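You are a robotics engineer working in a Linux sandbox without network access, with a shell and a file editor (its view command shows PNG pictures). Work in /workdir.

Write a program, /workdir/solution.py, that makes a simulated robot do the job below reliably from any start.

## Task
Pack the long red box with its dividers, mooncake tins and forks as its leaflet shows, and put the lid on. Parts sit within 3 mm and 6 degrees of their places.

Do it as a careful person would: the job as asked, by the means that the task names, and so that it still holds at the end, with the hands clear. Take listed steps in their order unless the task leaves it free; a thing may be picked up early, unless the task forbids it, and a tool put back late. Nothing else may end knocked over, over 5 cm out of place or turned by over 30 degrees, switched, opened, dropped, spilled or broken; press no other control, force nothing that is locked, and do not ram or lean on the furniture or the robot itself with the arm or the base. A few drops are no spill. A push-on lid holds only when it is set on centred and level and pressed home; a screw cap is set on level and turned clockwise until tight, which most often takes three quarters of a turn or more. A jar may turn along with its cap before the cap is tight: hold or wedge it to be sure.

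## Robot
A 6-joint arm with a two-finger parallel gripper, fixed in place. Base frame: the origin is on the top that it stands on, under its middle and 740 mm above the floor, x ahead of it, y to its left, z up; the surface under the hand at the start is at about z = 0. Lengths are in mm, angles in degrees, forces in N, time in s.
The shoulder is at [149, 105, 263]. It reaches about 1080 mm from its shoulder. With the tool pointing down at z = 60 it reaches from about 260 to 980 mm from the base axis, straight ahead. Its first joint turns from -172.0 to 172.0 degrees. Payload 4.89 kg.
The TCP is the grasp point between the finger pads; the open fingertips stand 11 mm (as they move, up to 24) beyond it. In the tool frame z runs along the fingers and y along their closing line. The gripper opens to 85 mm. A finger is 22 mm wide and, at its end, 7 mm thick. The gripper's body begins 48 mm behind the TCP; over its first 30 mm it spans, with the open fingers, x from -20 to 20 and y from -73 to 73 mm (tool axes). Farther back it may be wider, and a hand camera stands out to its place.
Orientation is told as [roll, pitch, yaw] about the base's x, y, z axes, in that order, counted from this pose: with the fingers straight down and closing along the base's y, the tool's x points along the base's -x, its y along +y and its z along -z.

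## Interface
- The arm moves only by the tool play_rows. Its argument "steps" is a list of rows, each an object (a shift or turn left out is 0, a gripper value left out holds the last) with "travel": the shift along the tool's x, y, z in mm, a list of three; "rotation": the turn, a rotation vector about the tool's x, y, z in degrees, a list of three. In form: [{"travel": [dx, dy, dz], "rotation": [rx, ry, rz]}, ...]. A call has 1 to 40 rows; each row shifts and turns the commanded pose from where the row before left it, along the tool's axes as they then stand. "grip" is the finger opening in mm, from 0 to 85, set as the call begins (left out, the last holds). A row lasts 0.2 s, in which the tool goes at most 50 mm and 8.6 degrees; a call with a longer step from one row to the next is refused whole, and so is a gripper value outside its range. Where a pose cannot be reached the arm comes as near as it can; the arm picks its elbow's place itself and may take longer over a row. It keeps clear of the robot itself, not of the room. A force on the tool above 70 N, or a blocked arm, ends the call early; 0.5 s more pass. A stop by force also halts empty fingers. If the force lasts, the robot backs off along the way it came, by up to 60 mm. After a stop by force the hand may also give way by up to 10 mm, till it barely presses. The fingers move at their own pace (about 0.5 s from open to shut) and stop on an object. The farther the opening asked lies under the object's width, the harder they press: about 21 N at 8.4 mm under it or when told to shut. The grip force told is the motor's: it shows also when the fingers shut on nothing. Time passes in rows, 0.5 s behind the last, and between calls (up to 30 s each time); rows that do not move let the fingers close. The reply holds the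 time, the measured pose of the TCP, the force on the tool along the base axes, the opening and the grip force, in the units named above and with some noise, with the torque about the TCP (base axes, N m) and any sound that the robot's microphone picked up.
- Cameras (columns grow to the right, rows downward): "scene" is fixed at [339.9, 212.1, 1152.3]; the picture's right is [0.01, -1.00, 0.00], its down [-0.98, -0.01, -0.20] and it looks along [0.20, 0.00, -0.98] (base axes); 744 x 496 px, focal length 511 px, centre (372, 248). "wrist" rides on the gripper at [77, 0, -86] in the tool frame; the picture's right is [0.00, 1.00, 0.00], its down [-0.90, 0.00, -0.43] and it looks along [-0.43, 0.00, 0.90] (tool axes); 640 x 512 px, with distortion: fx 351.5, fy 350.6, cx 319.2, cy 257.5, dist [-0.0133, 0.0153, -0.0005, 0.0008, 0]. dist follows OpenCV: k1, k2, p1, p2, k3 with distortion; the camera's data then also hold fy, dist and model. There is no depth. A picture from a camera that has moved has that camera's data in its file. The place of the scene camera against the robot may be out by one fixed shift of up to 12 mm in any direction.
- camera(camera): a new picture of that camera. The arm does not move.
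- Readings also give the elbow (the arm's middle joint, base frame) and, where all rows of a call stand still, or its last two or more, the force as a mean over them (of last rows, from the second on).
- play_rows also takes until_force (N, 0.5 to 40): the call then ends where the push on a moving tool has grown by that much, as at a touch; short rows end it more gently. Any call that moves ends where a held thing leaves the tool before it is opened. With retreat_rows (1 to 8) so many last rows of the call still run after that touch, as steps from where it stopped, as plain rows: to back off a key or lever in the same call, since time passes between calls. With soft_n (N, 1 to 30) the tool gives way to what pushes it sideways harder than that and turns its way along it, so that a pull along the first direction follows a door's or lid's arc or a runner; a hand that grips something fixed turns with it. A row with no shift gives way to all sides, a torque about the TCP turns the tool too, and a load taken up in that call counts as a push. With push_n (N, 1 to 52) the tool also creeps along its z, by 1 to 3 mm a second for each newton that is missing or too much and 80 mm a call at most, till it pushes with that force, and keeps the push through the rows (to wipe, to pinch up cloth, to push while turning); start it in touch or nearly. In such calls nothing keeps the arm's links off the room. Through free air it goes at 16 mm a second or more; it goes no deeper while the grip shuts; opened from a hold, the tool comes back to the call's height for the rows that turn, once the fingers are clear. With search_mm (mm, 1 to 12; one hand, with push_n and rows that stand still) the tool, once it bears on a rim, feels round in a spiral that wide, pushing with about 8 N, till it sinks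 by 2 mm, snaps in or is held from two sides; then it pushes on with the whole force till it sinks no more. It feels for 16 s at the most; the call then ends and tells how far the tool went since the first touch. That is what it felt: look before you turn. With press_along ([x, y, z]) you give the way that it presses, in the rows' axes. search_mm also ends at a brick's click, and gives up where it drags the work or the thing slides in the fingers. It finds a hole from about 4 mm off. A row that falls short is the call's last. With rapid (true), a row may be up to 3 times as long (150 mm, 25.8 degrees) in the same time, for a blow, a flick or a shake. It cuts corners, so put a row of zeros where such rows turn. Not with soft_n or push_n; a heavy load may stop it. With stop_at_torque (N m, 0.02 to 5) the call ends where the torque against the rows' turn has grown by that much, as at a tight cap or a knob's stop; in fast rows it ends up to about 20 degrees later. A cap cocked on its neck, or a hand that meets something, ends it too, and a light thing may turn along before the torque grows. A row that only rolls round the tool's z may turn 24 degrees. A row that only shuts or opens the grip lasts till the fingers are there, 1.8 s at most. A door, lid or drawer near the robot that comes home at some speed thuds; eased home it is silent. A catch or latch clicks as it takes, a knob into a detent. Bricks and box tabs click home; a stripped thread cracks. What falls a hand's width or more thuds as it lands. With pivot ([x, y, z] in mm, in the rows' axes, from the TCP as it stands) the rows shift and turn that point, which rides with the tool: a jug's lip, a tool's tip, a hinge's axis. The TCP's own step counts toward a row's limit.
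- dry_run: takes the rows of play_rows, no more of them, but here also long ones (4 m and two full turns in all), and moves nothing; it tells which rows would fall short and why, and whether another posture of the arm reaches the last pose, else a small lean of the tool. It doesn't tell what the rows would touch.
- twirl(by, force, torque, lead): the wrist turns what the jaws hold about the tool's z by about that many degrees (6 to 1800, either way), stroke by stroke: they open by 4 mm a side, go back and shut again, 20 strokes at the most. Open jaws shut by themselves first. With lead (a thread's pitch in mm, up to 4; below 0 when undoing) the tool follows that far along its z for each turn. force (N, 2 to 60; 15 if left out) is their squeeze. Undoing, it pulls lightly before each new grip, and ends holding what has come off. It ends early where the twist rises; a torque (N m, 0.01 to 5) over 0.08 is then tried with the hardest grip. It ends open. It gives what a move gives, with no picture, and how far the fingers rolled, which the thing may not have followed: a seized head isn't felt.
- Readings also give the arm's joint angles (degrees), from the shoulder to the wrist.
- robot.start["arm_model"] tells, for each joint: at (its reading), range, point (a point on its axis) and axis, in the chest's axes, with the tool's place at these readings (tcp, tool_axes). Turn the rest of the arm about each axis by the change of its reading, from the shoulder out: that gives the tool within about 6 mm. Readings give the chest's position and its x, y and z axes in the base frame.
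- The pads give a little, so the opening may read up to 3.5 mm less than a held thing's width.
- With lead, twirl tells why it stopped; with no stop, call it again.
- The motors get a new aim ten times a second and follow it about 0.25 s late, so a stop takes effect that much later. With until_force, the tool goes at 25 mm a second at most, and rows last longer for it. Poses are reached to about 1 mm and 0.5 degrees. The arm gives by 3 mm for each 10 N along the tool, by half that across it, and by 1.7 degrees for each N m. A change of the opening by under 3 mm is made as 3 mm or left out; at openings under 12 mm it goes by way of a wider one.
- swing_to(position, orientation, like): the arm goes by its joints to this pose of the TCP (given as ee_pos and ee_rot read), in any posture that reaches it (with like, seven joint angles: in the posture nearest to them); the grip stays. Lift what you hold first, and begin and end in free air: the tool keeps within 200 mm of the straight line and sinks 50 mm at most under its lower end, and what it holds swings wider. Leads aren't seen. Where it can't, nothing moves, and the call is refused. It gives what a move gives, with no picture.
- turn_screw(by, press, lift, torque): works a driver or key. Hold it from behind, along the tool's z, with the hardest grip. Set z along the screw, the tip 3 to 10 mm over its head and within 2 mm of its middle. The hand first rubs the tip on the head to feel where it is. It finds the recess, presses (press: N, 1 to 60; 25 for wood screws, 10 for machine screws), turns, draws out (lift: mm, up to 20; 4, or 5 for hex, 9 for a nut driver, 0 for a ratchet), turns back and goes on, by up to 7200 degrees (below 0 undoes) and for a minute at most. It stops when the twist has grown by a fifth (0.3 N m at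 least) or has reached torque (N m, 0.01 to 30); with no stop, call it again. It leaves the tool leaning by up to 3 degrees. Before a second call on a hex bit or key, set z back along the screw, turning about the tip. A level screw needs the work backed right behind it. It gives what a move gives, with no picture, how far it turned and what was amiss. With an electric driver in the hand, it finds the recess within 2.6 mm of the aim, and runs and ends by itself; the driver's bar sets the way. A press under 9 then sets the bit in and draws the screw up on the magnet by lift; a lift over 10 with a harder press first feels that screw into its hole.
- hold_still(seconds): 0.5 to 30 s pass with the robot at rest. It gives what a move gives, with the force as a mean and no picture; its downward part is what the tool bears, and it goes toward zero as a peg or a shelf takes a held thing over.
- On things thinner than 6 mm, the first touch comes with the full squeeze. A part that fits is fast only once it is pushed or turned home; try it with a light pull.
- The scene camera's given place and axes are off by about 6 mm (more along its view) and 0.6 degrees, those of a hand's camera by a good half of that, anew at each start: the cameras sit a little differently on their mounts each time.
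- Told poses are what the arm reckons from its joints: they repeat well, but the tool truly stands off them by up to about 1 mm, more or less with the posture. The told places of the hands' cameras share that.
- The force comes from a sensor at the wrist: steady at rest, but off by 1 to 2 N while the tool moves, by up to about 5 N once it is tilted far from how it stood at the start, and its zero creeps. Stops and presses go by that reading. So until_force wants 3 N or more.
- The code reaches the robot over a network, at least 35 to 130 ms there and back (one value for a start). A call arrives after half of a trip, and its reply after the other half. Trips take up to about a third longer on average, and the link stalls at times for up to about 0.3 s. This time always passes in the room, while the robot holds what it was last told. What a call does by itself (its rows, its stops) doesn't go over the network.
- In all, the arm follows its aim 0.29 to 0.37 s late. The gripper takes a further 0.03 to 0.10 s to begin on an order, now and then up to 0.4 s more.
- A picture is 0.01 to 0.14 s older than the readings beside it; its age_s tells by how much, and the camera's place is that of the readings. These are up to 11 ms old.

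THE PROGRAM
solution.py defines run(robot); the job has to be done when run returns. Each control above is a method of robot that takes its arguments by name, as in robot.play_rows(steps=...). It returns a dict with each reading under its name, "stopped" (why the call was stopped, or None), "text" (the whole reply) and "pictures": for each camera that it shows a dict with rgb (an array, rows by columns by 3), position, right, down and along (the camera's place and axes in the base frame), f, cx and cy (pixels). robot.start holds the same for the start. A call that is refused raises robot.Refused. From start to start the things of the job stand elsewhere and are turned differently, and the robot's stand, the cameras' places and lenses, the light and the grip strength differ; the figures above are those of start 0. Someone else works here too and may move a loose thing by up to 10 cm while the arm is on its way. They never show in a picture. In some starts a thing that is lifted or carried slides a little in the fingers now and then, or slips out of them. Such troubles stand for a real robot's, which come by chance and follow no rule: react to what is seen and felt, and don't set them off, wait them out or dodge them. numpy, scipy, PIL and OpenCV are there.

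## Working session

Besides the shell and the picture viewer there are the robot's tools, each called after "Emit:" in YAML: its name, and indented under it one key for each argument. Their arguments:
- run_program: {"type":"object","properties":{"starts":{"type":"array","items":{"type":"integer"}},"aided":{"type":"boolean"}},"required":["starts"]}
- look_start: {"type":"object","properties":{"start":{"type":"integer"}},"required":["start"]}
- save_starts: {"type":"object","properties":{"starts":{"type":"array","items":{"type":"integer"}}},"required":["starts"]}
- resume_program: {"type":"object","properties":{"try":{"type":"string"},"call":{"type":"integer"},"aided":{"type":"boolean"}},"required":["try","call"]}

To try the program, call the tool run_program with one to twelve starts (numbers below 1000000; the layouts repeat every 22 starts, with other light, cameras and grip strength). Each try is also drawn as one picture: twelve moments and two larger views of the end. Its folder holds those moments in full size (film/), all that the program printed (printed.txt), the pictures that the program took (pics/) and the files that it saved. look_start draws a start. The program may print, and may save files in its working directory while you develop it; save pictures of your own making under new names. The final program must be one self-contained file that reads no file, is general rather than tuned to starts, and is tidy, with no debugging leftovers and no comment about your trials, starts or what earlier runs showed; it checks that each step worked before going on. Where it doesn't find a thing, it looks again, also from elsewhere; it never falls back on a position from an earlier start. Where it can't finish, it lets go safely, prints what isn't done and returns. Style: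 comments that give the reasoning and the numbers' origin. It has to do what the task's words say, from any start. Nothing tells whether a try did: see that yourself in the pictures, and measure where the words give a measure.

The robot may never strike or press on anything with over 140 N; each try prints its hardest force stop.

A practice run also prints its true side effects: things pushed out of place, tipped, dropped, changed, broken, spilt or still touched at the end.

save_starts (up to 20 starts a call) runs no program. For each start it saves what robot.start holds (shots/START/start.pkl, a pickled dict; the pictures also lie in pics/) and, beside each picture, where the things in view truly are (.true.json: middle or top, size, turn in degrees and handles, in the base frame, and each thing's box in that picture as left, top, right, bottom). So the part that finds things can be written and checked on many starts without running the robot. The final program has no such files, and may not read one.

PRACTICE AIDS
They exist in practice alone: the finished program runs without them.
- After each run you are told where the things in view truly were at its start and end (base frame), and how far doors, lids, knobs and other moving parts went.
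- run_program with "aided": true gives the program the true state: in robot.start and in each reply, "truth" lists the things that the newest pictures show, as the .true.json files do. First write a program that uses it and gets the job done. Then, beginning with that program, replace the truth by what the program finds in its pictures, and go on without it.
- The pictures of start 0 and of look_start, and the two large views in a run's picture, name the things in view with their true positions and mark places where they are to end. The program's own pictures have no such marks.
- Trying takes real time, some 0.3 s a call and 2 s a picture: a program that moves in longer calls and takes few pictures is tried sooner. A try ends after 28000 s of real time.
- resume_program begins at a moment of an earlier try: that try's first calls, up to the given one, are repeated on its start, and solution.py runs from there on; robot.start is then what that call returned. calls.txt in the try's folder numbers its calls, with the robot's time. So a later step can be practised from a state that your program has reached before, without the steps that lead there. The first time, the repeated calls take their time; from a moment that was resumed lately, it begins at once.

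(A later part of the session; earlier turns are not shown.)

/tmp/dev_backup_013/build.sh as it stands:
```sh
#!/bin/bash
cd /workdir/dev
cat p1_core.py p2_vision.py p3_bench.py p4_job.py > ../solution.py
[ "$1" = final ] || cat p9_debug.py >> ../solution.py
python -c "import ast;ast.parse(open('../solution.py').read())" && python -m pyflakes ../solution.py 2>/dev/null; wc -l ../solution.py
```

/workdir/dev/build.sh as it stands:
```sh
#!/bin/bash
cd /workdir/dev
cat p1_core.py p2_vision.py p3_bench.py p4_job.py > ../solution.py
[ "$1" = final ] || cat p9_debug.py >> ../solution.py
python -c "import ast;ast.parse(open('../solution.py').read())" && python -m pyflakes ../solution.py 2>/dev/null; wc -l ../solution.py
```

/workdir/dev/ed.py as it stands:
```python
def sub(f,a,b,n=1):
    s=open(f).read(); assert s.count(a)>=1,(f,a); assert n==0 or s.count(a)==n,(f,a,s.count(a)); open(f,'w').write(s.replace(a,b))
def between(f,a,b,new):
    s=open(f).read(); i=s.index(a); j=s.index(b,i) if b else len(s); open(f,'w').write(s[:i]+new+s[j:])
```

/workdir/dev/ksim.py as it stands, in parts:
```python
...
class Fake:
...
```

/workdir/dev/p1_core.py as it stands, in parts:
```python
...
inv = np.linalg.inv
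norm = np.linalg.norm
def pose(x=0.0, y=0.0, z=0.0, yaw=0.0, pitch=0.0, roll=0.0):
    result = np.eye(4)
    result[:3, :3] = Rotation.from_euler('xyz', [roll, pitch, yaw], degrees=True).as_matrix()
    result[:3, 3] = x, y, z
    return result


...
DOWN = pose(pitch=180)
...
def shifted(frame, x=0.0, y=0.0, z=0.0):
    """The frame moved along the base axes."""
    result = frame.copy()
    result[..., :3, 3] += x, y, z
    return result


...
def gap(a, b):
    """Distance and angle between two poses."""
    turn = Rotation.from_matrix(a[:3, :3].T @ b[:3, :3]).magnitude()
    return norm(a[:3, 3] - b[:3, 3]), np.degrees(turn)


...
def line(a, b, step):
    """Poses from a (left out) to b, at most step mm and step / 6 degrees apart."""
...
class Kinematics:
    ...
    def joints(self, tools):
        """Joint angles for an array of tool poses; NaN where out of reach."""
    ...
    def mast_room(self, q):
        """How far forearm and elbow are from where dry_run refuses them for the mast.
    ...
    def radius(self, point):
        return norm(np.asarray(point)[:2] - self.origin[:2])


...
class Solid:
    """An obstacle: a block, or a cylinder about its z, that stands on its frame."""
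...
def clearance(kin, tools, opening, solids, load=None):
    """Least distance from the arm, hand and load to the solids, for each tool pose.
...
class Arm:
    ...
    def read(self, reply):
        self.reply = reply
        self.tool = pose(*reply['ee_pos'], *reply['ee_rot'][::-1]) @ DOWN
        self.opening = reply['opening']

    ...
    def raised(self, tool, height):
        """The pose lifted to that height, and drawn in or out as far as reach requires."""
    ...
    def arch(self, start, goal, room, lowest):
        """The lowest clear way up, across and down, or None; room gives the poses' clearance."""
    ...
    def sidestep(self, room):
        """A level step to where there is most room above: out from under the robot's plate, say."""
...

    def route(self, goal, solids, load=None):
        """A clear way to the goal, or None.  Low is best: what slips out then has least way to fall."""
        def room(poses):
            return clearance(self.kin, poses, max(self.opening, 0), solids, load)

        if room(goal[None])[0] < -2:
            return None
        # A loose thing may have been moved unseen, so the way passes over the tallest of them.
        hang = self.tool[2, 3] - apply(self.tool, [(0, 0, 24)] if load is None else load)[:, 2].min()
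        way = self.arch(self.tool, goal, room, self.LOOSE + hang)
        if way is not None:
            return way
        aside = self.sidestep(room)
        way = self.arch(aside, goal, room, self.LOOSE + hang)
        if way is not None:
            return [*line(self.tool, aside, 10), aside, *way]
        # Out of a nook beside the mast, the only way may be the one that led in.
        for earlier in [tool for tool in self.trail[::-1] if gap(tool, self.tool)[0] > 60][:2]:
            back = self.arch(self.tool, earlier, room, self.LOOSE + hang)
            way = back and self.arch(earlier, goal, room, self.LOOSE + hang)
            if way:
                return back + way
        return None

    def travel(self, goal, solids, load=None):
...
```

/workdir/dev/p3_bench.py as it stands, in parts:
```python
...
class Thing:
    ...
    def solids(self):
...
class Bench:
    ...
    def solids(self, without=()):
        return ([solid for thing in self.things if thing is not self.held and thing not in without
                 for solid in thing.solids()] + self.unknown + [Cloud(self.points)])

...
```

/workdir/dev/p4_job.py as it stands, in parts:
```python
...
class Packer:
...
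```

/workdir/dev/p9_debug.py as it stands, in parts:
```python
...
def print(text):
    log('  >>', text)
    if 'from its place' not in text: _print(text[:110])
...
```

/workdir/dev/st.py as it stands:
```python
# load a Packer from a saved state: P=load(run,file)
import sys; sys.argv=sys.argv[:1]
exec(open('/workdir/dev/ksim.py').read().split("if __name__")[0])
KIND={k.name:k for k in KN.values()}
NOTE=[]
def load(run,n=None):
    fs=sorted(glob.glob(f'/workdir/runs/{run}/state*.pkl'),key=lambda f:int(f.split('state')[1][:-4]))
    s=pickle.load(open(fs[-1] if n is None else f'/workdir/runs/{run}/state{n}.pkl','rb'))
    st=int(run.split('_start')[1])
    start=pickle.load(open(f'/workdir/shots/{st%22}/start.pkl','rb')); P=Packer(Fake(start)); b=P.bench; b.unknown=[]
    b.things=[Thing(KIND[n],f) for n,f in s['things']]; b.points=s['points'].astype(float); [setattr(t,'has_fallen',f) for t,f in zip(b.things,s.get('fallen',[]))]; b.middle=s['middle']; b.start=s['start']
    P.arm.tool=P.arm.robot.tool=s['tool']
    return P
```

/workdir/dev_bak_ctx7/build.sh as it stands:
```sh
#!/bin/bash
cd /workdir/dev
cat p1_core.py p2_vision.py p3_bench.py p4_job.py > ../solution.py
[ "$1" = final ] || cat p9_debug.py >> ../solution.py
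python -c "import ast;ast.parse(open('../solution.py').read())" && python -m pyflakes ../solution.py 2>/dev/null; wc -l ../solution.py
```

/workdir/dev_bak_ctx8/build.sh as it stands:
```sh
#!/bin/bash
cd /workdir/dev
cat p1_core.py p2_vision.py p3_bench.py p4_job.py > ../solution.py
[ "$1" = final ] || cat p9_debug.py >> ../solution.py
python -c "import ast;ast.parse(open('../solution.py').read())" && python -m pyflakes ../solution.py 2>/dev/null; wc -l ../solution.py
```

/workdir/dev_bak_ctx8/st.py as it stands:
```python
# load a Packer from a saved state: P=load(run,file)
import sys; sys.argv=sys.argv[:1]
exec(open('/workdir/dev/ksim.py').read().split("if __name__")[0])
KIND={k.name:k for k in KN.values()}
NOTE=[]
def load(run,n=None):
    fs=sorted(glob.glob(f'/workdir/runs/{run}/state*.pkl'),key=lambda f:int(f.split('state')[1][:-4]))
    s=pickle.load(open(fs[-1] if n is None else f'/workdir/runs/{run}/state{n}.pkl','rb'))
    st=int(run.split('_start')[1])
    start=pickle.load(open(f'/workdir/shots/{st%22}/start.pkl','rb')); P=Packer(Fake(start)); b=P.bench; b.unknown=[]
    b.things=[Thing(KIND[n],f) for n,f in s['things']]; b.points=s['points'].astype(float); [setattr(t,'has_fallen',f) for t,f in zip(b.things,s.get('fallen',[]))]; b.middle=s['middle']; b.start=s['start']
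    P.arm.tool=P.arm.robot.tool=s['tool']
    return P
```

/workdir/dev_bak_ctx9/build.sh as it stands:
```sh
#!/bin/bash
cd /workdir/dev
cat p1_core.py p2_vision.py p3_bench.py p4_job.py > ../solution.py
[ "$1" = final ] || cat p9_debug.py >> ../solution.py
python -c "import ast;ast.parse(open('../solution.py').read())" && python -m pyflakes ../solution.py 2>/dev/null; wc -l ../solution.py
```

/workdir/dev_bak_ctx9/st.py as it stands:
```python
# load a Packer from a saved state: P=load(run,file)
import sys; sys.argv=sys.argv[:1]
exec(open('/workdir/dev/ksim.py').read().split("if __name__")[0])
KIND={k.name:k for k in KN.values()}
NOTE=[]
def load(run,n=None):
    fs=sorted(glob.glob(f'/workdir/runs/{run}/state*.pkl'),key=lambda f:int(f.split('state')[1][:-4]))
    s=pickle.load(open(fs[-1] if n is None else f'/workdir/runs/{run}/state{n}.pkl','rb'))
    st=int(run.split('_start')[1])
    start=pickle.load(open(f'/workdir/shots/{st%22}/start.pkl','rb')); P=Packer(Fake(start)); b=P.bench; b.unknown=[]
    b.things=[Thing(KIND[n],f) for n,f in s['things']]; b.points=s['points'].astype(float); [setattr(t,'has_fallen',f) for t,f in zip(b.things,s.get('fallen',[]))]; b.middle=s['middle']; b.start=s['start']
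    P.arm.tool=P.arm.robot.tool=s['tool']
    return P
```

```bash
cd /workdir/dev; sed -n 1,95p p1_core.py; cat > /tmp/a.py <<'EOF'
exec(open('st.py').read())
np.set_printoptions(precision=1, suppress=True, linewidth=160)
start=pickle.load(open(f'/workdir/shots/18/start.pkl','rb')); P=Packer(Fake(start)); kin=P.arm.kin
print(kin.origin, kin.upper)
q1=np.arange(-170,171,5.)
for q2 in range(30,-60,-5):
    q=np.array([[a,q2,100,90,90,0] for a in q1])
    print(f'{q2:4d}',''.join('#' if m<0 else '.' for m in kin.mast_room(q)))
print('    ',''.join('|' if a%50==0 else ' ' for a in q1))
EOF
python - < /tmp/a.py
```

```text
"""Pack the mooncake gift box as its leaflet shows, and put the lid on.

The leaflet's steps: long divider, three short dividers, gold and red tins,
blue and green tins, fork carton, lid.  Every part goes through one cycle:
look at it from close by, grip it, measure how it sits in the fingers, measure
the box, lower the part under a force guard, let go, and measure where it
stands.  A part that is not in its place goes through the cycle again.

Lengths are in mm, angles in degrees, forces in N.  Poses are 4 x 4 matrices in
the robot's base frame, where the table top is z = 0.  A thing's own frame lies
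in the middle of its underside, with x along its length or its lettering.
"""
import contextlib
import itertools

import cv2
import numpy as np
from scipy.ndimage import gaussian_filter1d, minimum_filter1d
from scipy.optimize import linear_sum_assignment
from scipy.sparse.csgraph import connected_components
from scipy.spatial import ConvexHull, cKDTree
from scipy.spatial.transform import Rotation


class Trouble(Exception):
    """A step did not work; the caller looks again and retries."""


class NotFound(Trouble):
    """A thing has been searched for in vain."""


# --------------------------------------------------------------------------
# Poses
# --------------------------------------------------------------------------

inv = np.linalg.inv
norm = np.linalg.norm


def pose(x=0.0, y=0.0, z=0.0, yaw=0.0, pitch=0.0, roll=0.0):
    result = np.eye(4)
    result[:3, :3] = Rotation.from_euler('xyz', [roll, pitch, yaw], degrees=True).as_matrix()
    result[:3, 3] = x, y, z
    return result


# The tool with its fingers straight down, closing along y.
DOWN = pose(pitch=180)


def apply(frame, points):
    return np.asarray(points, float) @ frame[:3, :3].T + frame[:3, 3]


def shifted(frame, x=0.0, y=0.0, z=0.0):
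    """The frame moved along the base axes."""
    result = frame.copy()
    result[..., :3, 3] += x, y, z
    return result


def wrap(angle):
    return (angle + 180) % 360 - 180


def yaw_of(frame):
    return np.degrees(np.arctan2(frame[1, 0], frame[0, 0]))


def tilt_of(frame):
    return np.degrees(np.arccos(np.clip(frame[2, 2], -1, 1)))


def gap(a, b):
    """Distance and angle between two poses."""
    turn = Rotation.from_matrix(a[:3, :3].T @ b[:3, :3]).magnitude()
    return norm(a[:3, 3] - b[:3, 3]), np.degrees(turn)


def are_alike(poses, other, distance):
    """Which poses lie within that distance, or 25 degrees, of the other."""
    return norm((poses - other)[:, :3] * (1, 1, 1, 0.6 / distance), axis=(1, 2)) < 0.6


def line(a, b, step):
    """Poses from a (left out) to b, at most step mm and step / 6 degrees apart."""
    distance, angle = gap(a, b)
    count = max(1, int(np.ceil(max(distance, 6 * angle) / step)))
    share = np.arange(1, count + 1)[:, None] / count
    turn = Rotation.from_matrix(a[:3, :3].T @ b[:3, :3]).as_rotvec()
    poses = np.tile(np.eye(4), (count, 1, 1))
    poses[:, :3, :3] = a[:3, :3] @ Rotation.from_rotvec(share * turn).as_matrix()
    poses[:, :3, 3] = a[:3, 3] + share * (b[:3, 3] - a[:3, 3])
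    return poses
[ 60.1  -0.1 263.2] 425.08511526313185
  30 ##############......................................................#
  25 ##############....................................................###
  20 #############....................................................####
  15 #############..................................................######
  10 #....#######.................................................########
   5 .....#######...............................................##########
   0 .....#######.............................................###########.
  -5 ....#########.........................................############...
 -10 ...##########......................................#############.....
 -15 ...##########..................................###############.......
 -20 ...##########...........................####################.........
 -25 ...##########..........................###################...........
 -30 ....########...........................##################............
 -35 .......................................################..............
 -40 ........................................#############................
 -45 ........................................##########...................
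 -50 .........................................#######.....................
 -55 ........................................########.....................
         |         |         |         |         |         |         |    
```

```bash
cd /workdir/dev; cp -r /workdir/dev /workdir/dev_bak_v2 2>/dev/null; cat > /tmp/e.py <<'EOF'
from ed import *
between('p1_core.py', "        way = self.arch(self.tool, goal, room, self.LOOSE + hang)\n", "    def travel(self, goal, solids, load=None):", '''        lowest = self.LOOSE + hang
        way = self.arch(self.tool, goal, room, lowest)
        if way is not None:
            return way
        aside = self.sidestep(room)
        way = self.arch(aside, goal, room, lowest)
        if way is not None:
            return [*line(self.tool, aside, 10), aside, *way]
        # The folded arm's elbow gets past the mast only with the base turned to the right.
        # Failing that, the way out of a nook is the one that led in.
        axis = pose(*self.kin.origin)
        turned = [axis @ pose(yaw=-20) @ inv(axis) @ end for end in (self.tool, goal)]
        for via in turned + [tool for tool in self.trail[::-1] if gap(tool, self.tool)[0] > 60][:2]:
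            via = self.raised(via, lowest)
            if via is not None and room(via[None])[0] > self.MARGIN:
                there = self.arch(self.tool, via, room, lowest)
                way = there and self.arch(via, goal, room, lowest)
                if way:
                    return there + way
        return None

''')
EOF
cat ed.py; cat e.sh
```

```text
def sub(f,a,b,n=1):
    s=open(f).read(); assert s.count(a)>=1,(f,a); assert n==0 or s.count(a)==n,(f,a,s.count(a)); open(f,'w').write(s.replace(a,b))
def between(f,a,b,new):
    s=open(f).read(); i=s.index(a); j=s.index(b,i) if b else len(s); open(f,'w').write(s[:i]+new+s[j:])
#!/bin/bash
cd /workdir/dev; python - < /tmp/e.py && ./build.sh $1
```

```bash
cd /workdir/dev; sed -i 's|turned = \[axis @ pose(yaw=-20) @ inv(axis) @ end for end in (self.tool, goal)\]|turned = [axis @ pose(yaw=-20) @ inv(axis) @ end for end in (self.tool, goal)\n                  if self.kin.radius(end[:3, 3]) < 500]|' /tmp/e.py; cat > /tmp/a.py <<'EOF'
exec(open('st.py').read())
np.set_printoptions(precision=0, suppress=True, linewidth=160)
start=pickle.load(open(f'/workdir/shots/18/start.pkl','rb')); P=Packer(Fake(start)); arm=P.arm; kin=arm.kin; arm.opening=85
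rng=np.random.default_rng(1)
def rnd(nook):
    while True:
        r=rng.uniform(230,420) if nook else rng.uniform(300,800); b=np.radians(rng.uniform(-50,110)); z=rng.uniform(100,430)
        t=pose(60+r*np.cos(b),r*np.sin(b),z,rng.uniform(0,360),rng.choice([0,0,15,-15,30,-30]))@DOWN
        if clearance(kin,t[None],85,[])[0]>15 and (not nook or kin.mast_room(kin.joints(t[None]))[0]<30): return t
bad=0;N=120
for i in range(N):
    a,g=rnd(i%2==0),rnd(i%2==1); arm.tool=a
    if arm.route(g,[]) is None:
        bad+=1; q=kin.joints(np.array([a,g])); print(i,q[0],q[1],kin.mast_room(q))
print('bad',bad,N)
EOF
time python - < /tmp/a.py | tail -12; ./e.sh;  time python - < /tmp/a.py
```

```text
11 [  51.   10.   82.   76.   64. -124.] [  20.  -28.  119.   90.   90. -161.] [191.   3.]
22 [ 20. -26. 144. 124.  76. 113.] [ 80.  45.  76. 132. 100.  42.] [  1. 384.]
48 [  20.  -30.  132.  102.   90. -145.] [  63.  -12.  126.  115.   90. -168.] [ 1. 22.]
50 [ 23. -38. 127.  80.  78.  53.] [  15.   26.   90.  107.   79. -131.] [  9. 286.]
54 [ 17. -30. 135. 105.  90.  73.] [ 89.  25.  91. 133.  65. -56.] [ 13. 244.]
55 [  77.   22.   80.  102.   90. -131.] [  17.  -37.  123.   85.   90. -170.] [246.  29.]
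74 [ 19. -23. 111.  70. 114. 128.] [ 94.  -6. 116.  99. 101. -44.] [8. 2.]
75 [ 66.  -8. 118.  95.  64.  59.] [ 22. -35. 148. 113.  90. 101.] [46.  3.]
87 [ 46.   5. 132. 151.  95.  18.] [ 21. -34. 137. 118.  84. -23.] [149.   6.]
96 [ 14. -29. 116.  87.  90. -58.] [ 68.  11. 106. 118.  90.  44.] [ 22. 187.]
bad 10 120
2544 ../solution.py
48 [  20.  -30.  132.  102.   90. -145.] [  63.  -12.  126.  115.   90. -168.] [ 1. 22.]
75 [ 66.  -8. 118.  95.  64.  59.] [ 22. -35. 148. 113.  90. 101.] [46.  3.]
bad 2 120
real	0m11.094s
user	0m11.196s
sys	0m0.092s

real	0m12.339s
user	0m12.478s
sys	0m0.067s
```

```bash
cd /workdir/dev; cat > /tmp/e.py <<'EOF'
from ed import *
between('p1_core.py', "        # The folded arm's elbow gets past", "            via = self.raised(via, lowest)", '''        # Out of a nook, the only way may be the one that led in.
        vias = ([self.unfolded(end) for end in (self.tool, goal) if self.kin.radius(end[:3, 3]) < 450]
                + [tool for tool in self.trail[::-1] if gap(tool, self.tool)[0] > 60][:2])
        for via in vias:
''')
sub('p1_core.py', '''    def route(self, goal, solids, load=None):''', '''    def unfolded(self, tool):
        """The pose farther out and 20 degrees to the right, where the elbow is well off the mast."""
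        axis, out = pose(*self.kin.origin), tool[:2, 3] - self.kin.origin[:2]
        return axis @ pose(yaw=-20) @ inv(axis) @ shifted(tool, *(150 * out / norm(out)))

    def route(self, goal, solids, load=None):''')
EOF
./e.sh; sed -i 's/N=120/N=400/' /tmp/a.py; time python - < /tmp/a.py
```

```text
2547 ../solution.py
50 [ 23. -38. 127.  80.  78.  53.] [  15.   26.   90.  107.   79. -131.] [  9. 286.]
216 [ 22. -37. 146. 107.  75.  81.] [ 81.  -2. 120. 103.  91.  -3.] [ 8. 65.]
219 [  31.   -3.  109.  107.   90. -171.] [  98.  -39.  143.  116.  118. -113.] [95. 12.]
316 [ 25. -39. 138.  99.  90. 126.] [ 68.   4. 127. 144.  82. 147.] [  2. 131.]
bad 4 400
real	0m35.450s
user	0m35.575s
sys	0m0.068s
```

```bash
cd /workdir/dev; sed -n '/def unfolded/,/def travel/p' p1_core.py; wc -l ../solution.py; grep -c "development only" ../solution.py; ls -d /workdir/runs/05[2-9]* | tail -3
```

```text
    def unfolded(self, tool):
        """The pose farther out and 20 degrees to the right, where the elbow is well off the mast."""
        axis, out = pose(*self.kin.origin), tool[:2, 3] - self.kin.origin[:2]
        return axis @ pose(yaw=-20) @ inv(axis) @ shifted(tool, *(150 * out / norm(out)))

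    def route(self, goal, solids, load=None):
        """A clear way to the goal, or None.  Low is best: what slips out then has least way to fall."""
        def room(poses):
            return clearance(self.kin, poses, max(self.opening, 0), solids, load)

        if room(goal[None])[0] < -2:
            return None
        # A loose thing may have been moved unseen, so the way passes over the tallest of them.
        hang = self.tool[2, 3] - apply(self.tool, [(0, 0, 24)] if load is None else load)[:, 2].min()
        lowest = self.LOOSE + hang
        way = self.arch(self.tool, goal, room, lowest)
        if way is not None:
            return way
        aside = self.sidestep(room)
        way = self.arch(aside, goal, room, lowest)
        if way is not None:
            return [*line(self.tool, aside, 10), aside, *way]
        # Out of a nook, the only way may be the one that led in.
        vias = ([self.unfolded(end) for end in (self.tool, goal) if self.kin.radius(end[:3, 3]) < 450]
                + [tool for tool in self.trail[::-1] if gap(tool, self.tool)[0] > 60][:2])
        for via in vias:
            via = self.raised(via, lowest)
            if via is not None and room(via[None])[0] > self.MARGIN:
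                there = self.arch(self.tool, via, room, lowest)
                way = there and self.arch(via, goal, room, lowest)
                if way:
                    return there + way
        return None

    def travel(self, goal, solids, load=None):
2547 ../solution.py
1
/workdir/runs/052_start98
/workdir/runs/052_start99
/workdir/runs/053_start106
```

```bash
cd /workdir/dev; cat > /tmp/e.py <<'EOF'
from ed import *
between('p1_core.py', "    def unfolded(self, tool):", "    def route(self, goal", '''    def off_the_mast(self, tool):
        """Poses 20 degrees to the right, farther out and not: the elbow passes the mast by them."""
        axis, out = pose(*self.kin.origin), tool[:2, 3] - self.kin.origin[:2]
        # Only a folded arm has its elbow so far back.
        lengths = (150, 0) if norm(out) < 450 else ()
        return [axis @ pose(yaw=-20) @ inv(axis) @ shifted(tool, *(length * out / norm(out))) for length in lengths]

''')
between('p1_core.py', "        # Out of a nook, the only way", "            via = self.raised(via, lowest)", '''        # Out of a nook, the only way may be the one that led in.
        earlier = [tool for tool in self.trail[::-1] if gap(tool, self.tool)[0] > 60][:2]
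        for via in self.off_the_mast(self.tool) + self.off_the_mast(goal) + earlier:
''')
EOF
./e.sh; python - < /tmp/a.py; cat > /tmp/b.py <<'EOF'
exec(open('st.py').read())
np.set_printoptions(precision=1, suppress=True, linewidth=160)
s=pickle.load(open('/workdir/runs/053_start106/look23.pkl','rb'))
start=pickle.load(open(f'/workdir/shots/18/start.pkl','rb')); P=Packer(Fake(start)); b=P.bench
b.things=[Thing(KIND[n],f) for n,f in s['things']]; b.points=s['points'].astype(float); b.middle=s['middle']; b.start=s['start']
b.unknown=[Solid(pose(), (4000, 4000, b.start[2, 3] - 30))]
arm=P.arm; arm.tool=arm.robot.tool=s['tool']; arm.trail=s['trail']; arm.opening=85
goal=pose(366,713.3,416.4,135)@DOWN
way=arm.route(goal,b.solids()); print(len(way), arm.kin.mast_room(arm.kin.joints(np.array(way))).min(), np.array(way)[::3,:3,3])
EOF
python - < /tmp/b.py; awk 'length>120' p1_core.py | wc -l
```

```text
2548 ../solution.py
216 [ 22. -37. 146. 107.  75.  81.] [ 81.  -2. 120. 103.  91.  -3.] [ 8. 65.]
219 [  31.   -3.  109.  107.   90. -171.] [  98.  -39.  143.  116.  118. -113.] [95. 12.]
316 [ 25. -39. 138.  99.  90. 126.] [ 68.   4. 127. 144.  82. 147.] [  2. 131.]
bad 3 400
19 6.501174525374424 [[289.8 219.  415.2]
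 [406.7 215.7 415.2]
 [439.  256.1 415.3]
 [419.1 380.8 415.6]
 [399.2 505.5 415.9]
 [379.3 630.2 416.2]
 [366.  713.3 416.4]]
0
```

```bash
cd /workdir/dev; ./build.sh final; cp ../solution.py ../solution_final_v3.py; grep -c "development only\|pickle\|truth" ../solution.py; python -c "import ast;ast.parse(open('/workdir/solution.py').read());print('parses')"
```

```text
2446 ../solution.py
0
parses
```

Emit:
run_program:
  starts: [106,132,133,134,135,136,137,138,139,140,141,142]
  aided: false

```text
start 106: the program ran to its end; ended at 914 s after 441 calls; force stops 0; side effects: none; picture: runs/054_start106/film.png
truly, at the start (base frame, mm): long red box middle [140.0, 404.0, 17.0], turned -14.0 degrees; long gold divider middle [359.0, 145.0, 18.0], turned 10.0 degrees; short gold divider middle [291.0, 98.0, 18.0], turned 10.0 degrees; short gold divider middle [439.0, 124.0, 18.0], turned 10.0 degrees; short gold divider middle [445.0, 90.0, 18.0], turned 10.0 degrees; fork carton middle [189.0, 264.0, 19.0], turned -93.0 degrees; red mooncake tin middle [324.0, 749.0, 21.0], turned 14.0 degrees; red mooncake tin middle [184.0, 622.0, 21.0], turned 27.0 degrees; gold mooncake tin middle [274.0, 840.0, 21.0], turned 144.0 degrees; gold mooncake tin middle [367.0, 598.0, 21.0], turned 159.0 degrees; green mooncake tin middle [493.0, 596.0, 21.0], turned -76.0 degrees; green mooncake tin middle [79.0, 744.0, 21.0], turned 24.0 degrees; blue mooncake tin middle [378.0, 864.0, 21.0], turned 150.0 degrees; blue mooncake tin middle [409.0, 749.0, 21.0], turned 35.0 degrees; long red lid middle [447.0, 375.0, 32.0], turned -90.0 degrees
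truly, at the end (base frame, mm): long red box middle [139.0, 402.0, 17.0], turned -14.0 degrees; long red lid middle [139.0, 401.0, 44.0], turned -14.0 degrees; divider holder middle [366.0, 104.0, 7.0], turned -80.0 degrees
Dividers: in place to 1.7 mm and 1.3 degrees.
Tins and carton: in place to 1.2 mm and 0.4 degrees.
Lid: in place to 0.5 mm and 0.7 degrees.
The box is packed and its lid is on.

start 132: the program ran to its end; ended at 889 s after 449 calls; force stops 0; side effects: none; picture: runs/054_start132/film.png
truly, at the start (base frame, mm): long red box middle [455.0, 213.0, 17.0], turned -139.0 degrees; long gold divider middle [324.0, -121.0, 18.0], turned -36.0 degrees; short gold divider middle [243.0, -106.0, 18.0], turned -36.0 degrees; short gold divider middle [365.0, -193.0, 18.0], turned -36.0 degrees; short gold divider middle [345.0, -222.0, 18.0], turned -36.0 degrees; fork carton middle [355.0, -6.0, 19.0], turned -84.0 degrees; red mooncake tin middle [719.0, 235.0, 21.0], turned 99.0 degrees; red mooncake tin middle [758.0, 329.0, 21.0], turned 136.0 degrees; gold mooncake tin middle [555.0, 477.0, 21.0], turned 153.0 degrees; gold mooncake tin middle [742.0, 489.0, 21.0], turned -62.0 degrees; green mooncake tin middle [935.0, 323.0, 21.0], turned 33.0 degrees; green mooncake tin middle [822.0, 285.0, 21.0], turned 153.0 degrees; blue mooncake tin middle [804.0, 170.0, 21.0], turned 85.0 degrees; blue mooncake tin middle [1013.0, 226.0, 21.0], turned 84.0 degrees; long red lid middle [588.0, -30.0, 32.0], turned -142.0 degrees
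truly, at the end (base frame, mm): long red box middle [454.0, 216.0, 17.0], turned -139.0 degrees; long red lid middle [453.0, 217.0, 44.0], turned -139.0 degrees; divider holder middle [300.0, -155.0, 7.0], turned -125.0 degrees
Dividers: in place to 0.9 mm and 2.1 degrees.
Tins and carton: in place to 2.1 mm and 2.2 degrees.
Lid: in place to 1.4 mm and 1.0 degrees.
The box is packed and its lid is on.

start 133: the program ran to its end; ended at 860 s after 446 calls; force stops 0; side effects: none; picture: runs/054_start133/film.png
truly, at the start (base frame, mm): long red box middle [483.0, 330.0, 17.0], turned -45.0 degrees; long gold divider middle [441.0, -54.0, 18.0], turned -43.0 degrees; short gold divider middle [362.0, -28.0, 18.0], turned -43.0 degrees; short gold divider middle [472.0, -131.0, 18.0], turned -43.0 degrees; short gold divider middle [448.0, -156.0, 18.0], turned -43.0 degrees; fork carton middle [403.0, 126.0, 19.0], turned -146.0 degrees; red mooncake tin middle [789.0, 286.0, 21.0], turned 142.0 degrees; red mooncake tin middle [726.0, 358.0, 21.0], turned -27.0 degrees; gold mooncake tin middle [922.0, 472.0, 21.0], turned 49.0 degrees; gold mooncake tin middle [809.0, 189.0, 21.0], turned 115.0 degrees; green mooncake tin middle [977.0, 132.0, 21.0], turned 136.0 degrees; green mooncake tin middle [1035.0, 284.0, 21.0], turned -74.0 degrees; blue mooncake tin middle [635.0, 448.0, 21.0], turned 77.0 degrees; blue mooncake tin middle [787.0, 451.0, 21.0], turned 30.0 degrees; long red lid middle [669.0, 43.0, 32.0], turned -134.0 degrees; gift set leaflet middle [792.0, -135.0, 133.0], turned -132.0 degrees
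truly, at the end (base frame, mm): long red box middle [402.0, 314.0, 17.0], turned -45.0 degrees; long red lid middle [402.0, 313.0, 44.0], turned -45.0 degrees
Dividers: in place to 0.6 mm and 1.3 degrees.
Tins and carton: in place to 2.1 mm and 2.6 degrees.
Lid: in place to 0.7 mm and 0.5 degrees.
The box is packed and its lid is on.

start 134: the program ran to its end; ended at 890 s after 479 calls; force stops 0; side effects: none; picture: runs/054_start134/film.png
truly, at the start (base frame, mm): long red box middle [383.0, 166.0, 17.0], turned -60.0 degrees; long gold divider middle [392.0, -138.0, 18.0], turned -52.0 degrees; short gold divider middle [318.0, -101.0, 18.0], turned -52.0 degrees; short gold divider middle [411.0, -218.0, 18.0], turned -52.0 degrees; short gold divider middle [384.0, -240.0, 18.0], turned -52.0 degrees; fork carton middle [287.0, -125.0, 28.0], turned -142.0 degrees; red mooncake tin middle [869.0, 313.0, 21.0], turned 84.0 degrees; red mooncake tin middle [763.0, 511.0, 21.0], turned -8.0 degrees; gold mooncake tin middle [843.0, 143.0, 21.0], turned 160.0 degrees; gold mooncake tin middle [746.0, 268.0, 21.0], turned -92.0 degrees; green mooncake tin middle [1016.0, 245.0, 21.0], turned 161.0 degrees; green mooncake tin middle [579.0, 201.0, 21.0], turned -83.0 degrees; blue mooncake tin middle [956.0, 108.0, 21.0], turned -18.0 degrees; blue mooncake tin middle [736.0, 108.0, 21.0], turned 42.0 degrees; long red lid middle [583.0, -15.0, 32.0], turned -136.0 degrees; divider holder middle [359.0, -164.0, 7.0], turned -142.0 degrees
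truly, at the end (base frame, mm): long red box middle [381.0, 166.0, 17.0], turned -60.0 degrees; long red lid middle [381.0, 165.0, 44.0], turned -60.0 degrees; divider holder middle [359.0, -164.0, 7.0], turned -142.0 degrees
Dividers: in place to 0.8 mm and 0.6 degrees.
Tins and carton: in place to 2.0 mm and 0.6 degrees.
Lid: in place to 0.9 mm and 0.7 degrees.
The box is packed and its lid is on.

start 135: the program ran to its end; ended at 912 s after 470 calls; force stops 0; side effects: none; picture: runs/054_start135/film.png
truly, at the start (base frame, mm): long red box middle [570.0, 190.0, 17.0], turned -135.0 degrees; long gold divider middle [445.0, -34.0, 18.0], turned -43.0 degrees; short gold divider middle [366.0, -8.0, 18.0], turned -43.0 degrees; short gold divider middle [476.0, -110.0, 18.0], turned -43.0 degrees; short gold divider middle [452.0, -136.0, 18.0], turned -43.0 degrees; fork carton middle [377.0, 182.0, 19.0], turned 135.0 degrees; red mooncake tin middle [552.0, 352.0, 21.0], turned -29.0 degrees; red mooncake tin middle [672.0, 514.0, 21.0], turned 159.0 degrees; gold mooncake tin middle [680.0, 392.0, 21.0], turned -8.0 degrees; gold mooncake tin middle [866.0, 460.0, 21.0], turned -45.0 degrees; green mooncake tin middle [919.0, 563.0, 21.0], turned -102.0 degrees; green mooncake tin middle [899.0, 371.0, 21.0], turned 66.0 degrees; blue mooncake tin middle [791.0, 331.0, 21.0], turned 69.0 degrees; blue mooncake tin middle [1000.0, 306.0, 21.0], turned -56.0 degrees; long red lid middle [689.0, 66.0, 32.0], turned -135.0 degrees; gift set leaflet middle [862.0, -46.0, 133.0], turned -140.0 degrees
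truly, at the end (base frame, mm): long red box middle [571.0, 191.0, 17.0], turned -136.0 degrees; long red lid middle [571.0, 189.0, 44.0], turned -136.0 degrees; divider holder middle [416.0, -64.0, 7.0], turned -133.0 degrees; gift set leaflet middle [862.0, -46.0, 133.0], turned -140.0 degrees; lantern post middle [283.0, -99.0, 53.0], turned -135.0 degrees; lantern post middle [332.0, -148.0, 53.0], turned -135.0 degrees
Dividers: in place to 1.4 mm and 2.0 degrees.
Tins and carton: in place to 1.7 mm and 1.0 degrees.
Lid: in place to 1.1 mm and 0.7 degrees.
The box is packed and its lid is on.

start 136: the program ran to its end; ended at 1787 s after 661 calls; force stops 0; side effects: none; picture: runs/054_start136/film.png
truly, at the start (base frame, mm): long red box middle [396.0, -155.0, 17.0], turned 7.0 degrees; long gold divider middle [190.0, -375.0, 18.0], turned -87.0 degrees; short gold divider middle [152.0, -302.0, 18.0], turned -87.0 degrees; short gold divider middle [158.0, -452.0, 18.0], turned -87.0 degrees; short gold divider middle [123.0, -453.0, 18.0], turned -87.0 degrees; fork carton middle [45.0, -398.0, 19.0], turned -9.0 degrees; red mooncake tin middle [665.0, -466.0, 21.0], turned -116.0 degrees; red mooncake tin middle [648.0, -237.0, 21.0], turned 2.0 degrees; gold mooncake tin middle [743.0, -71.0, 21.0], turned -147.0 degrees; gold mooncake tin middle [789.0, -369.0, 21.0], turned -41.0 degrees; green mooncake tin middle [514.0, -316.0, 21.0], turned -114.0 degrees; green mooncake tin middle [757.0, -459.0, 21.0], turned 61.0 degrees; blue mooncake tin middle [939.0, -368.0, 21.0], turned -101.0 degrees; blue mooncake tin middle [699.0, -580.0, 21.0], turned -2.0 degrees; long red lid middle [398.0, -449.0, 32.0],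 turned 177.0 degrees; gift set leaflet middle [349.0, -661.0, 133.0], turned -177.0 degrees
truly, at the end (base frame, mm): long red lid middle [397.0, -154.0, 44.0], turned 6.0 degrees; divider holder middle [148.0, -377.0, 7.0], turned -177.0 degrees
Dividers: in place to 1.3 mm and 2.5 degrees.
Trying again: a move ended early: stopped in row 4: the held thing left the tool; the commanded pose is now the measured one
Trying again: a move ended early: stopped in row 6: the held thing left the tool; the commanded pose is now the measured one
Trying again: a move ended early: stopped in row 7: the held thing left the tool; the commanded pose is now the measured one
Tins and carton: in place to 1.9 mm and 1.0 degrees.
Lid: in place to 0.6 mm and 0.6 degrees.
The box is packed and its lid is on.

start 137: the program ran to its end; ended at 1113 s after 496 calls; force stops 0; side effects: none; picture: runs/054_start137/film.png
truly, at the start (base frame, mm): long red box middle [150.0, -442.0, 17.0], turned -47.0 degrees; long gold divider middle [255.0, -659.0, 18.0], turned 3.0 degrees; short gold divider middle [182.0, -698.0, 18.0], turned 3.0 degrees; short gold divider middle [331.0, -690.0, 18.0], turned 3.0 degrees; short gold divider middle [333.0, -725.0, 18.0], turned 3.0 degrees; fork carton middle [184.0, -738.0, 28.0], turned -87.0 degrees; red mooncake tin middle [445.0, -169.0, 21.0], turned 79.0 degrees; red mooncake tin middle [368.0, -75.0, 21.0], turned 26.0 degrees; gold mooncake tin middle [243.0, -65.0, 21.0], turned 174.0 degrees; gold mooncake tin middle [359.0, -173.0, 21.0], turned -9.0 degrees; green mooncake tin middle [207.0, 80.0, 21.0], turned -180.0 degrees; green mooncake tin middle [251.0, -195.0, 21.0], turned -63.0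 degrees; blue mooncake tin middle [444.0, 108.0, 21.0], turned 123.0 degrees; blue mooncake tin middle [533.0, -97.0, 21.0], turned 110.0 degrees; long red lid middle [431.0, -397.0, 32.0], turned 102.0 degrees; gift set leaflet middle [653.0, -427.0, 133.0], turned -91.0 degrees
truly, at the end (base frame, mm): long red box middle [149.0, -443.0, 17.0], turned -47.0 degrees; long red lid middle [148.0, -444.0, 44.0], turned -47.0 degrees; divider holder middle [257.0, -701.0, 7.0], turned -87.0 degrees; lantern post middle [270.0, -820.0, 53.0], turned -90.0 degrees
Dividers: in place to 0.9 mm and 0.5 degrees.
Tins and carton: in place to 2.2 mm and 1.1 degrees.
Lid: in place to 0.5 mm and 0.7 degrees.
The box is packed and its lid is on.

start 138: the program ran to its end; ended at 884 s after 463 calls; force stops 0; side effects: none; picture: runs/054_start138/film.png
truly, at the start (base frame, mm): long red box middle [392.0, -59.0, 17.0], turned -39.0 degrees; long gold divider middle [542.0, -222.0, 18.0], turned 49.0 degrees; short gold divider middle [520.0, -302.0, 18.0], turned 49.0 degrees; short gold divider middle [618.0, -188.0, 18.0], turned 49.0 degrees; short gold divider middle [644.0, -211.0, 18.0], turned 49.0 degrees; fork carton middle [550.0, -328.0, 28.0], turned -41.0 degrees; red mooncake tin middle [266.0, 396.0, 21.0], turned -173.0 degrees; red mooncake tin middle [427.0, 265.0, 21.0], turned -66.0 degrees; gold mooncake tin middle [284.0, 140.0, 21.0], turned -131.0 degrees; gold mooncake tin middle [472.0, 484.0, 21.0], turned 129.0 degrees; green mooncake tin middle [404.0, 382.0, 21.0], turned 95.0 degrees; green mooncake tin middle [350.0, 223.0, 21.0], turned 66.0 degrees; blue mooncake tin middle [111.0, 439.0, 21.0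], turned -20.0 degrees; blue mooncake tin middle [-33.0, 217.0, 21.0], turned -156.0 degrees; long red lid middle [541.0, 79.0, 32.0], turned -45.0 degrees; gift set leaflet middle [764.0, 161.0, 133.0], turned -38.0 degrees
truly, at the end (base frame, mm): long red box middle [394.0, -57.0, 17.0], turned -39.0 degrees; long red lid middle [394.0, -59.0, 44.0], turned -39.0 degrees; divider holder middle [574.0, -249.0, 7.0], turned -41.0 degrees; lantern post middle [700.0, -318.0, 53.0], turned -45.0 degrees; gift set leaflet middle [764.0, 161.0, 133.0], turned -38.0 degrees; lantern post middle [749.0, -269.0, 53.0], turned -45.0 degrees
Dividers: in place to 1.4 mm and 0.6 degrees.
Trying again: the fingers did not shut on the blue tin
Tins and carton: in place to 2.1 mm and 3.2 degrees.
Lid: in place to 0.9 mm and 0.8 degrees.
The box is packed and its lid is on.

start 139: the program ran to its end; ended at 1226 s after 581 calls; force stops 0; side effects: none; picture: runs/054_start139/film.png
truly, at the start (base frame, mm): long red box middle [167.0, 483.0, 17.0], turned 48.0 degrees; long gold divider middle [307.0, 285.0, 18.0], turned -2.0 degrees; short gold divider middle [230.0, 253.0, 18.0], turned -2.0 degrees; short gold divider middle [380.0, 247.0, 18.0], turned -2.0 degrees; short gold divider middle [379.0, 212.0, 18.0], turned -2.0 degrees; fork carton middle [275.0, 143.0, 19.0], turned -93.0 degrees; red mooncake tin middle [445.0, 922.0, 21.0], turned -156.0 degrees; red mooncake tin middle [384.0, 704.0, 21.0], turned -110.0 degrees; gold mooncake tin middle [268.0, 836.0, 21.0], turned 165.0 degrees; gold mooncake tin middle [94.0, 899.0, 21.0], turned 122.0 degrees; green mooncake tin middle [282.0, 746.0, 21.0], turned -31.0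 degrees; green mooncake tin middle [278.0, 960.0, 21.0], turned -85.0 degrees; blue mooncake tin middle [580.0, 722.0, 21.0], turned -95.0 degrees; blue mooncake tin middle [85.0, 695.0, 21.0], turned 17.0 degrees; long red lid middle [436.0, 502.0, 32.0], turned -92.0 degrees
truly, at the end (base frame, mm): long red box middle [169.0, 484.0, 17.0], turned 48.0 degrees; long red lid middle [170.0, 483.0, 44.0], turned 48.0 degrees
Trying again: a move ended early: stopped in row 7: the held thing left the tool; the commanded pose is now the measured one
Dividers: in place to 0.7 mm and 1.0 degrees.
Trying again: a move ended early: stopped in row 8: the held thing left the tool; the commanded pose is now the measured one
Trying again: the green tin caught on something
Tins and carton: in place to 2.1 mm and 0.6 degrees.
Trying again: the lid caught on something
Lid: in place to 0.3 mm and 0.9 degrees.
The box is packed and its lid is on.

start 140: the program ran to its end; ended at 981 s after 486 calls; force stops 0; side effects: none; picture: runs/054_start140/film.png
truly, at the start (base frame, mm): long red box middle [504.0, -178.0, 17.0], turned 16.0 degrees; long gold divider middle [261.0, -245.0, 18.0], turned -77.0 degrees; short gold divider middle [210.0, -180.0, 18.0], turned -77.0 degrees; short gold divider middle [244.0, -326.0, 18.0], turned -77.0 degrees; short gold divider middle [210.0, -334.0, 18.0], turned -77.0 degrees; fork carton middle [171.0, -189.0, 28.0], turned -167.0 degrees; red mooncake tin middle [968.0, -141.0, 21.0], turned -28.0 degrees; red mooncake tin middle [691.0, -410.0, 21.0], turned -29.0 degrees; gold mooncake tin middle [768.0, -203.0, 21.0], turned 139.0 degrees; gold mooncake tin middle [858.0, -253.0, 21.0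], turned -123.0 degrees; green mooncake tin middle [838.0, -471.0, 21.0], turned -41.0 degrees; green mooncake tin middle [1000.0, -322.0, 21.0], turned -14.0 degrees; blue mooncake tin middle [992.0, -449.0, 21.0], turned -79.0 degrees; blue mooncake tin middle [759.0, -313.0, 21.0], turned -4.0 degrees; long red lid middle [484.0, -440.0, 32.0], turned -180.0 degrees
truly, at the end (base frame, mm): long red box middle [503.0, -176.0, 17.0], turned 17.0 degrees; long red lid middle [503.0, -177.0, 44.0], turned 17.0 degrees; divider holder middle [220.0, -255.0, 7.0], turned -167.0 degrees
Dividers: in place to 0.6 mm and 0.3 degrees.
Tins and carton: in place to 2.0 mm and 1.1 degrees.
Lid: in place to 1.1 mm and 1.0 degrees.
The box is packed and its lid is on.

start 141: the program ran to its end; ended at 900 s after 484 calls; force stops 0; side effects: none; picture: runs/054_start141/film.png
truly, at the start (base frame, mm): long red box middle [458.0, 225.0, 17.0], turned 142.0 degrees; long gold divider middle [434.0, -52.0, 18.0], turned -55.0 degrees; short gold divider middle [362.0, -11.0, 18.0], turned -55.0 degrees; short gold divider middle [448.0, -134.0, 18.0], turned -55.0 degrees; short gold divider middle [420.0, -154.0, 18.0], turned -55.0 degrees; fork carton middle [329.0, -34.0, 28.0], turned -145.0 degrees; red mooncake tin middle [985.0, 331.0, 21.0], turned -148.0 degrees; red mooncake tin middle [925.0, 424.0, 21.0], turned -133.0 degrees; gold mooncake tin middle [1002.0, 224.0, 21.0], turned -24.0 degrees; gold mooncake tin middle [822.0, 331.0, 21.0], turned 66.0 degrees; green mooncake tin middle [868.0, 247.0, 21.0], turned 12.0 degrees; green mooncake tin middle [758.0, 537.0, 21.0], turned 24.0 degrees; blue mooncake tin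 middle [556.0, 372.0, 21.0], turned -139.0 degrees; blue mooncake tin middle [939.0, 136.0, 21.0], turned -12.0 degrees; long red lid middle [695.0, 49.0, 32.0], turned -140.0 degrees
truly, at the end (base frame, mm): long red box middle [455.0, 224.0, 17.0], turned 142.0 degrees; long red lid middle [455.0, 225.0, 44.0], turned 142.0 degrees; divider holder middle [399.0, -77.0, 7.0], turned -145.0 degrees
Dividers: in place to 0.8 mm and 2.2 degrees.
Trying again: the fingers did not shut on the gold tin
Tins and carton: in place to 1.6 mm and 1.5 degrees.
Lid: in place to 1.0 mm and 0.8 degrees.
The box is packed and its lid is on.

start 142: the program ran to its end; ended at 1018 s after 447 calls; force stops 0; side effects: none; picture: runs/054_start142/film.png
truly, at the start (base frame, mm): long red box middle [513.0, -159.0, 17.0], turned 107.0 degrees; long gold divider middle [295.0, -382.0, 18.0], turned -91.0 degrees; short gold divider middle [262.0, -306.0, 18.0], turned -91.0 degrees; short gold divider middle [259.0, -456.0, 18.0], turned -91.0 degrees; short gold divider middle [224.0, -456.0, 18.0], turned -91.0 degrees; fork carton middle [210.0, -143.0, 19.0], turned -150.0 degrees; red mooncake tin middle [835.0, -474.0, 21.0], turned -121.0 degrees; red mooncake tin middle [709.0, -416.0, 21.0], turned 39.0 degrees; gold mooncake tin middle [783.0, -231.0, 21.0], turned -95.0 degrees; gold mooncake tin middle [961.0, -548.0, 21.0], turned 131.0 degrees; green mooncake tin middle [709.0, -328.0, 21.0], turned -16.0 degrees; green mooncake tin middle [896.0, -247.0, 21.0], turned 165.0 degrees; blue mooncake tin middle [703.0, -126.0, 21.0], turned 136.0 degrees; blue mooncake tin middle [773.0, -609.0, 21.0], turned -70.0 degrees;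 long red lid middle [482.0, -421.0, 32.0], turned -178.0 degrees
truly, at the end (base frame, mm): long red box middle [510.0, -159.0, 17.0], turned 107.0 degrees; long red lid middle [510.0, -159.0, 44.0], turned 106.0 degrees; divider holder middle [252.0, -381.0, 7.0], turned 179.0 degrees
Dividers: in place to 0.5 mm and 1.2 degrees.
Tins and carton: in place to 2.0 mm and 1.6 degrees.
Lid: in place to 0.4 mm and 0.8 degrees.
The box is packed and its lid is on.
```

```bash
cd /workdir; cat > /tmp/prelid.py <<'EOF'
import sys,glob,cv2,numpy as np
tiles=[]
for d in sorted(glob.glob(f'/workdir/runs/{sys.argv[1]}_start*')):
    fs=sorted(glob.glob(d+'/pics/*_wrist.png'),key=lambda f:int(f.split('/')[-1].split('_')[0]))[-int(sys.argv[2]):]
    def score(f):
        h=cv2.cvtColor(cv2.imread(f),cv2.COLOR_BGR2HSV); s=(h[...,1]>70)&(h[...,2]>50)
        return min((s&(h[...,0]>45)&(h[...,0]<85)).sum(),(s&(h[...,0]>98)&(h[...,0]<125)).sum())
    sc=np.array([score(f) for f in fs]); f=fs[np.nonzero(sc>0.45*sc.max())[0][-1]]
    im=cv2.resize(cv2.imread(f),(400,320),interpolation=cv2.INTER_AREA)
    cv2.putText(im,d.split('_start')[1]+' '+f.split('/')[-1][:3],(5,20),0,.7,(255,255,0),2); tiles.append(im)
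while len(tiles)%4: tiles.append(0*tiles[0])
cv2.imwrite('/tmp/m.png',np.vstack([np.hstack(tiles[i:i+4]) for i in range(0,len(tiles),4)]))
EOF
python /tmp/prelid.py 054 12
```

```text
(no output)
```

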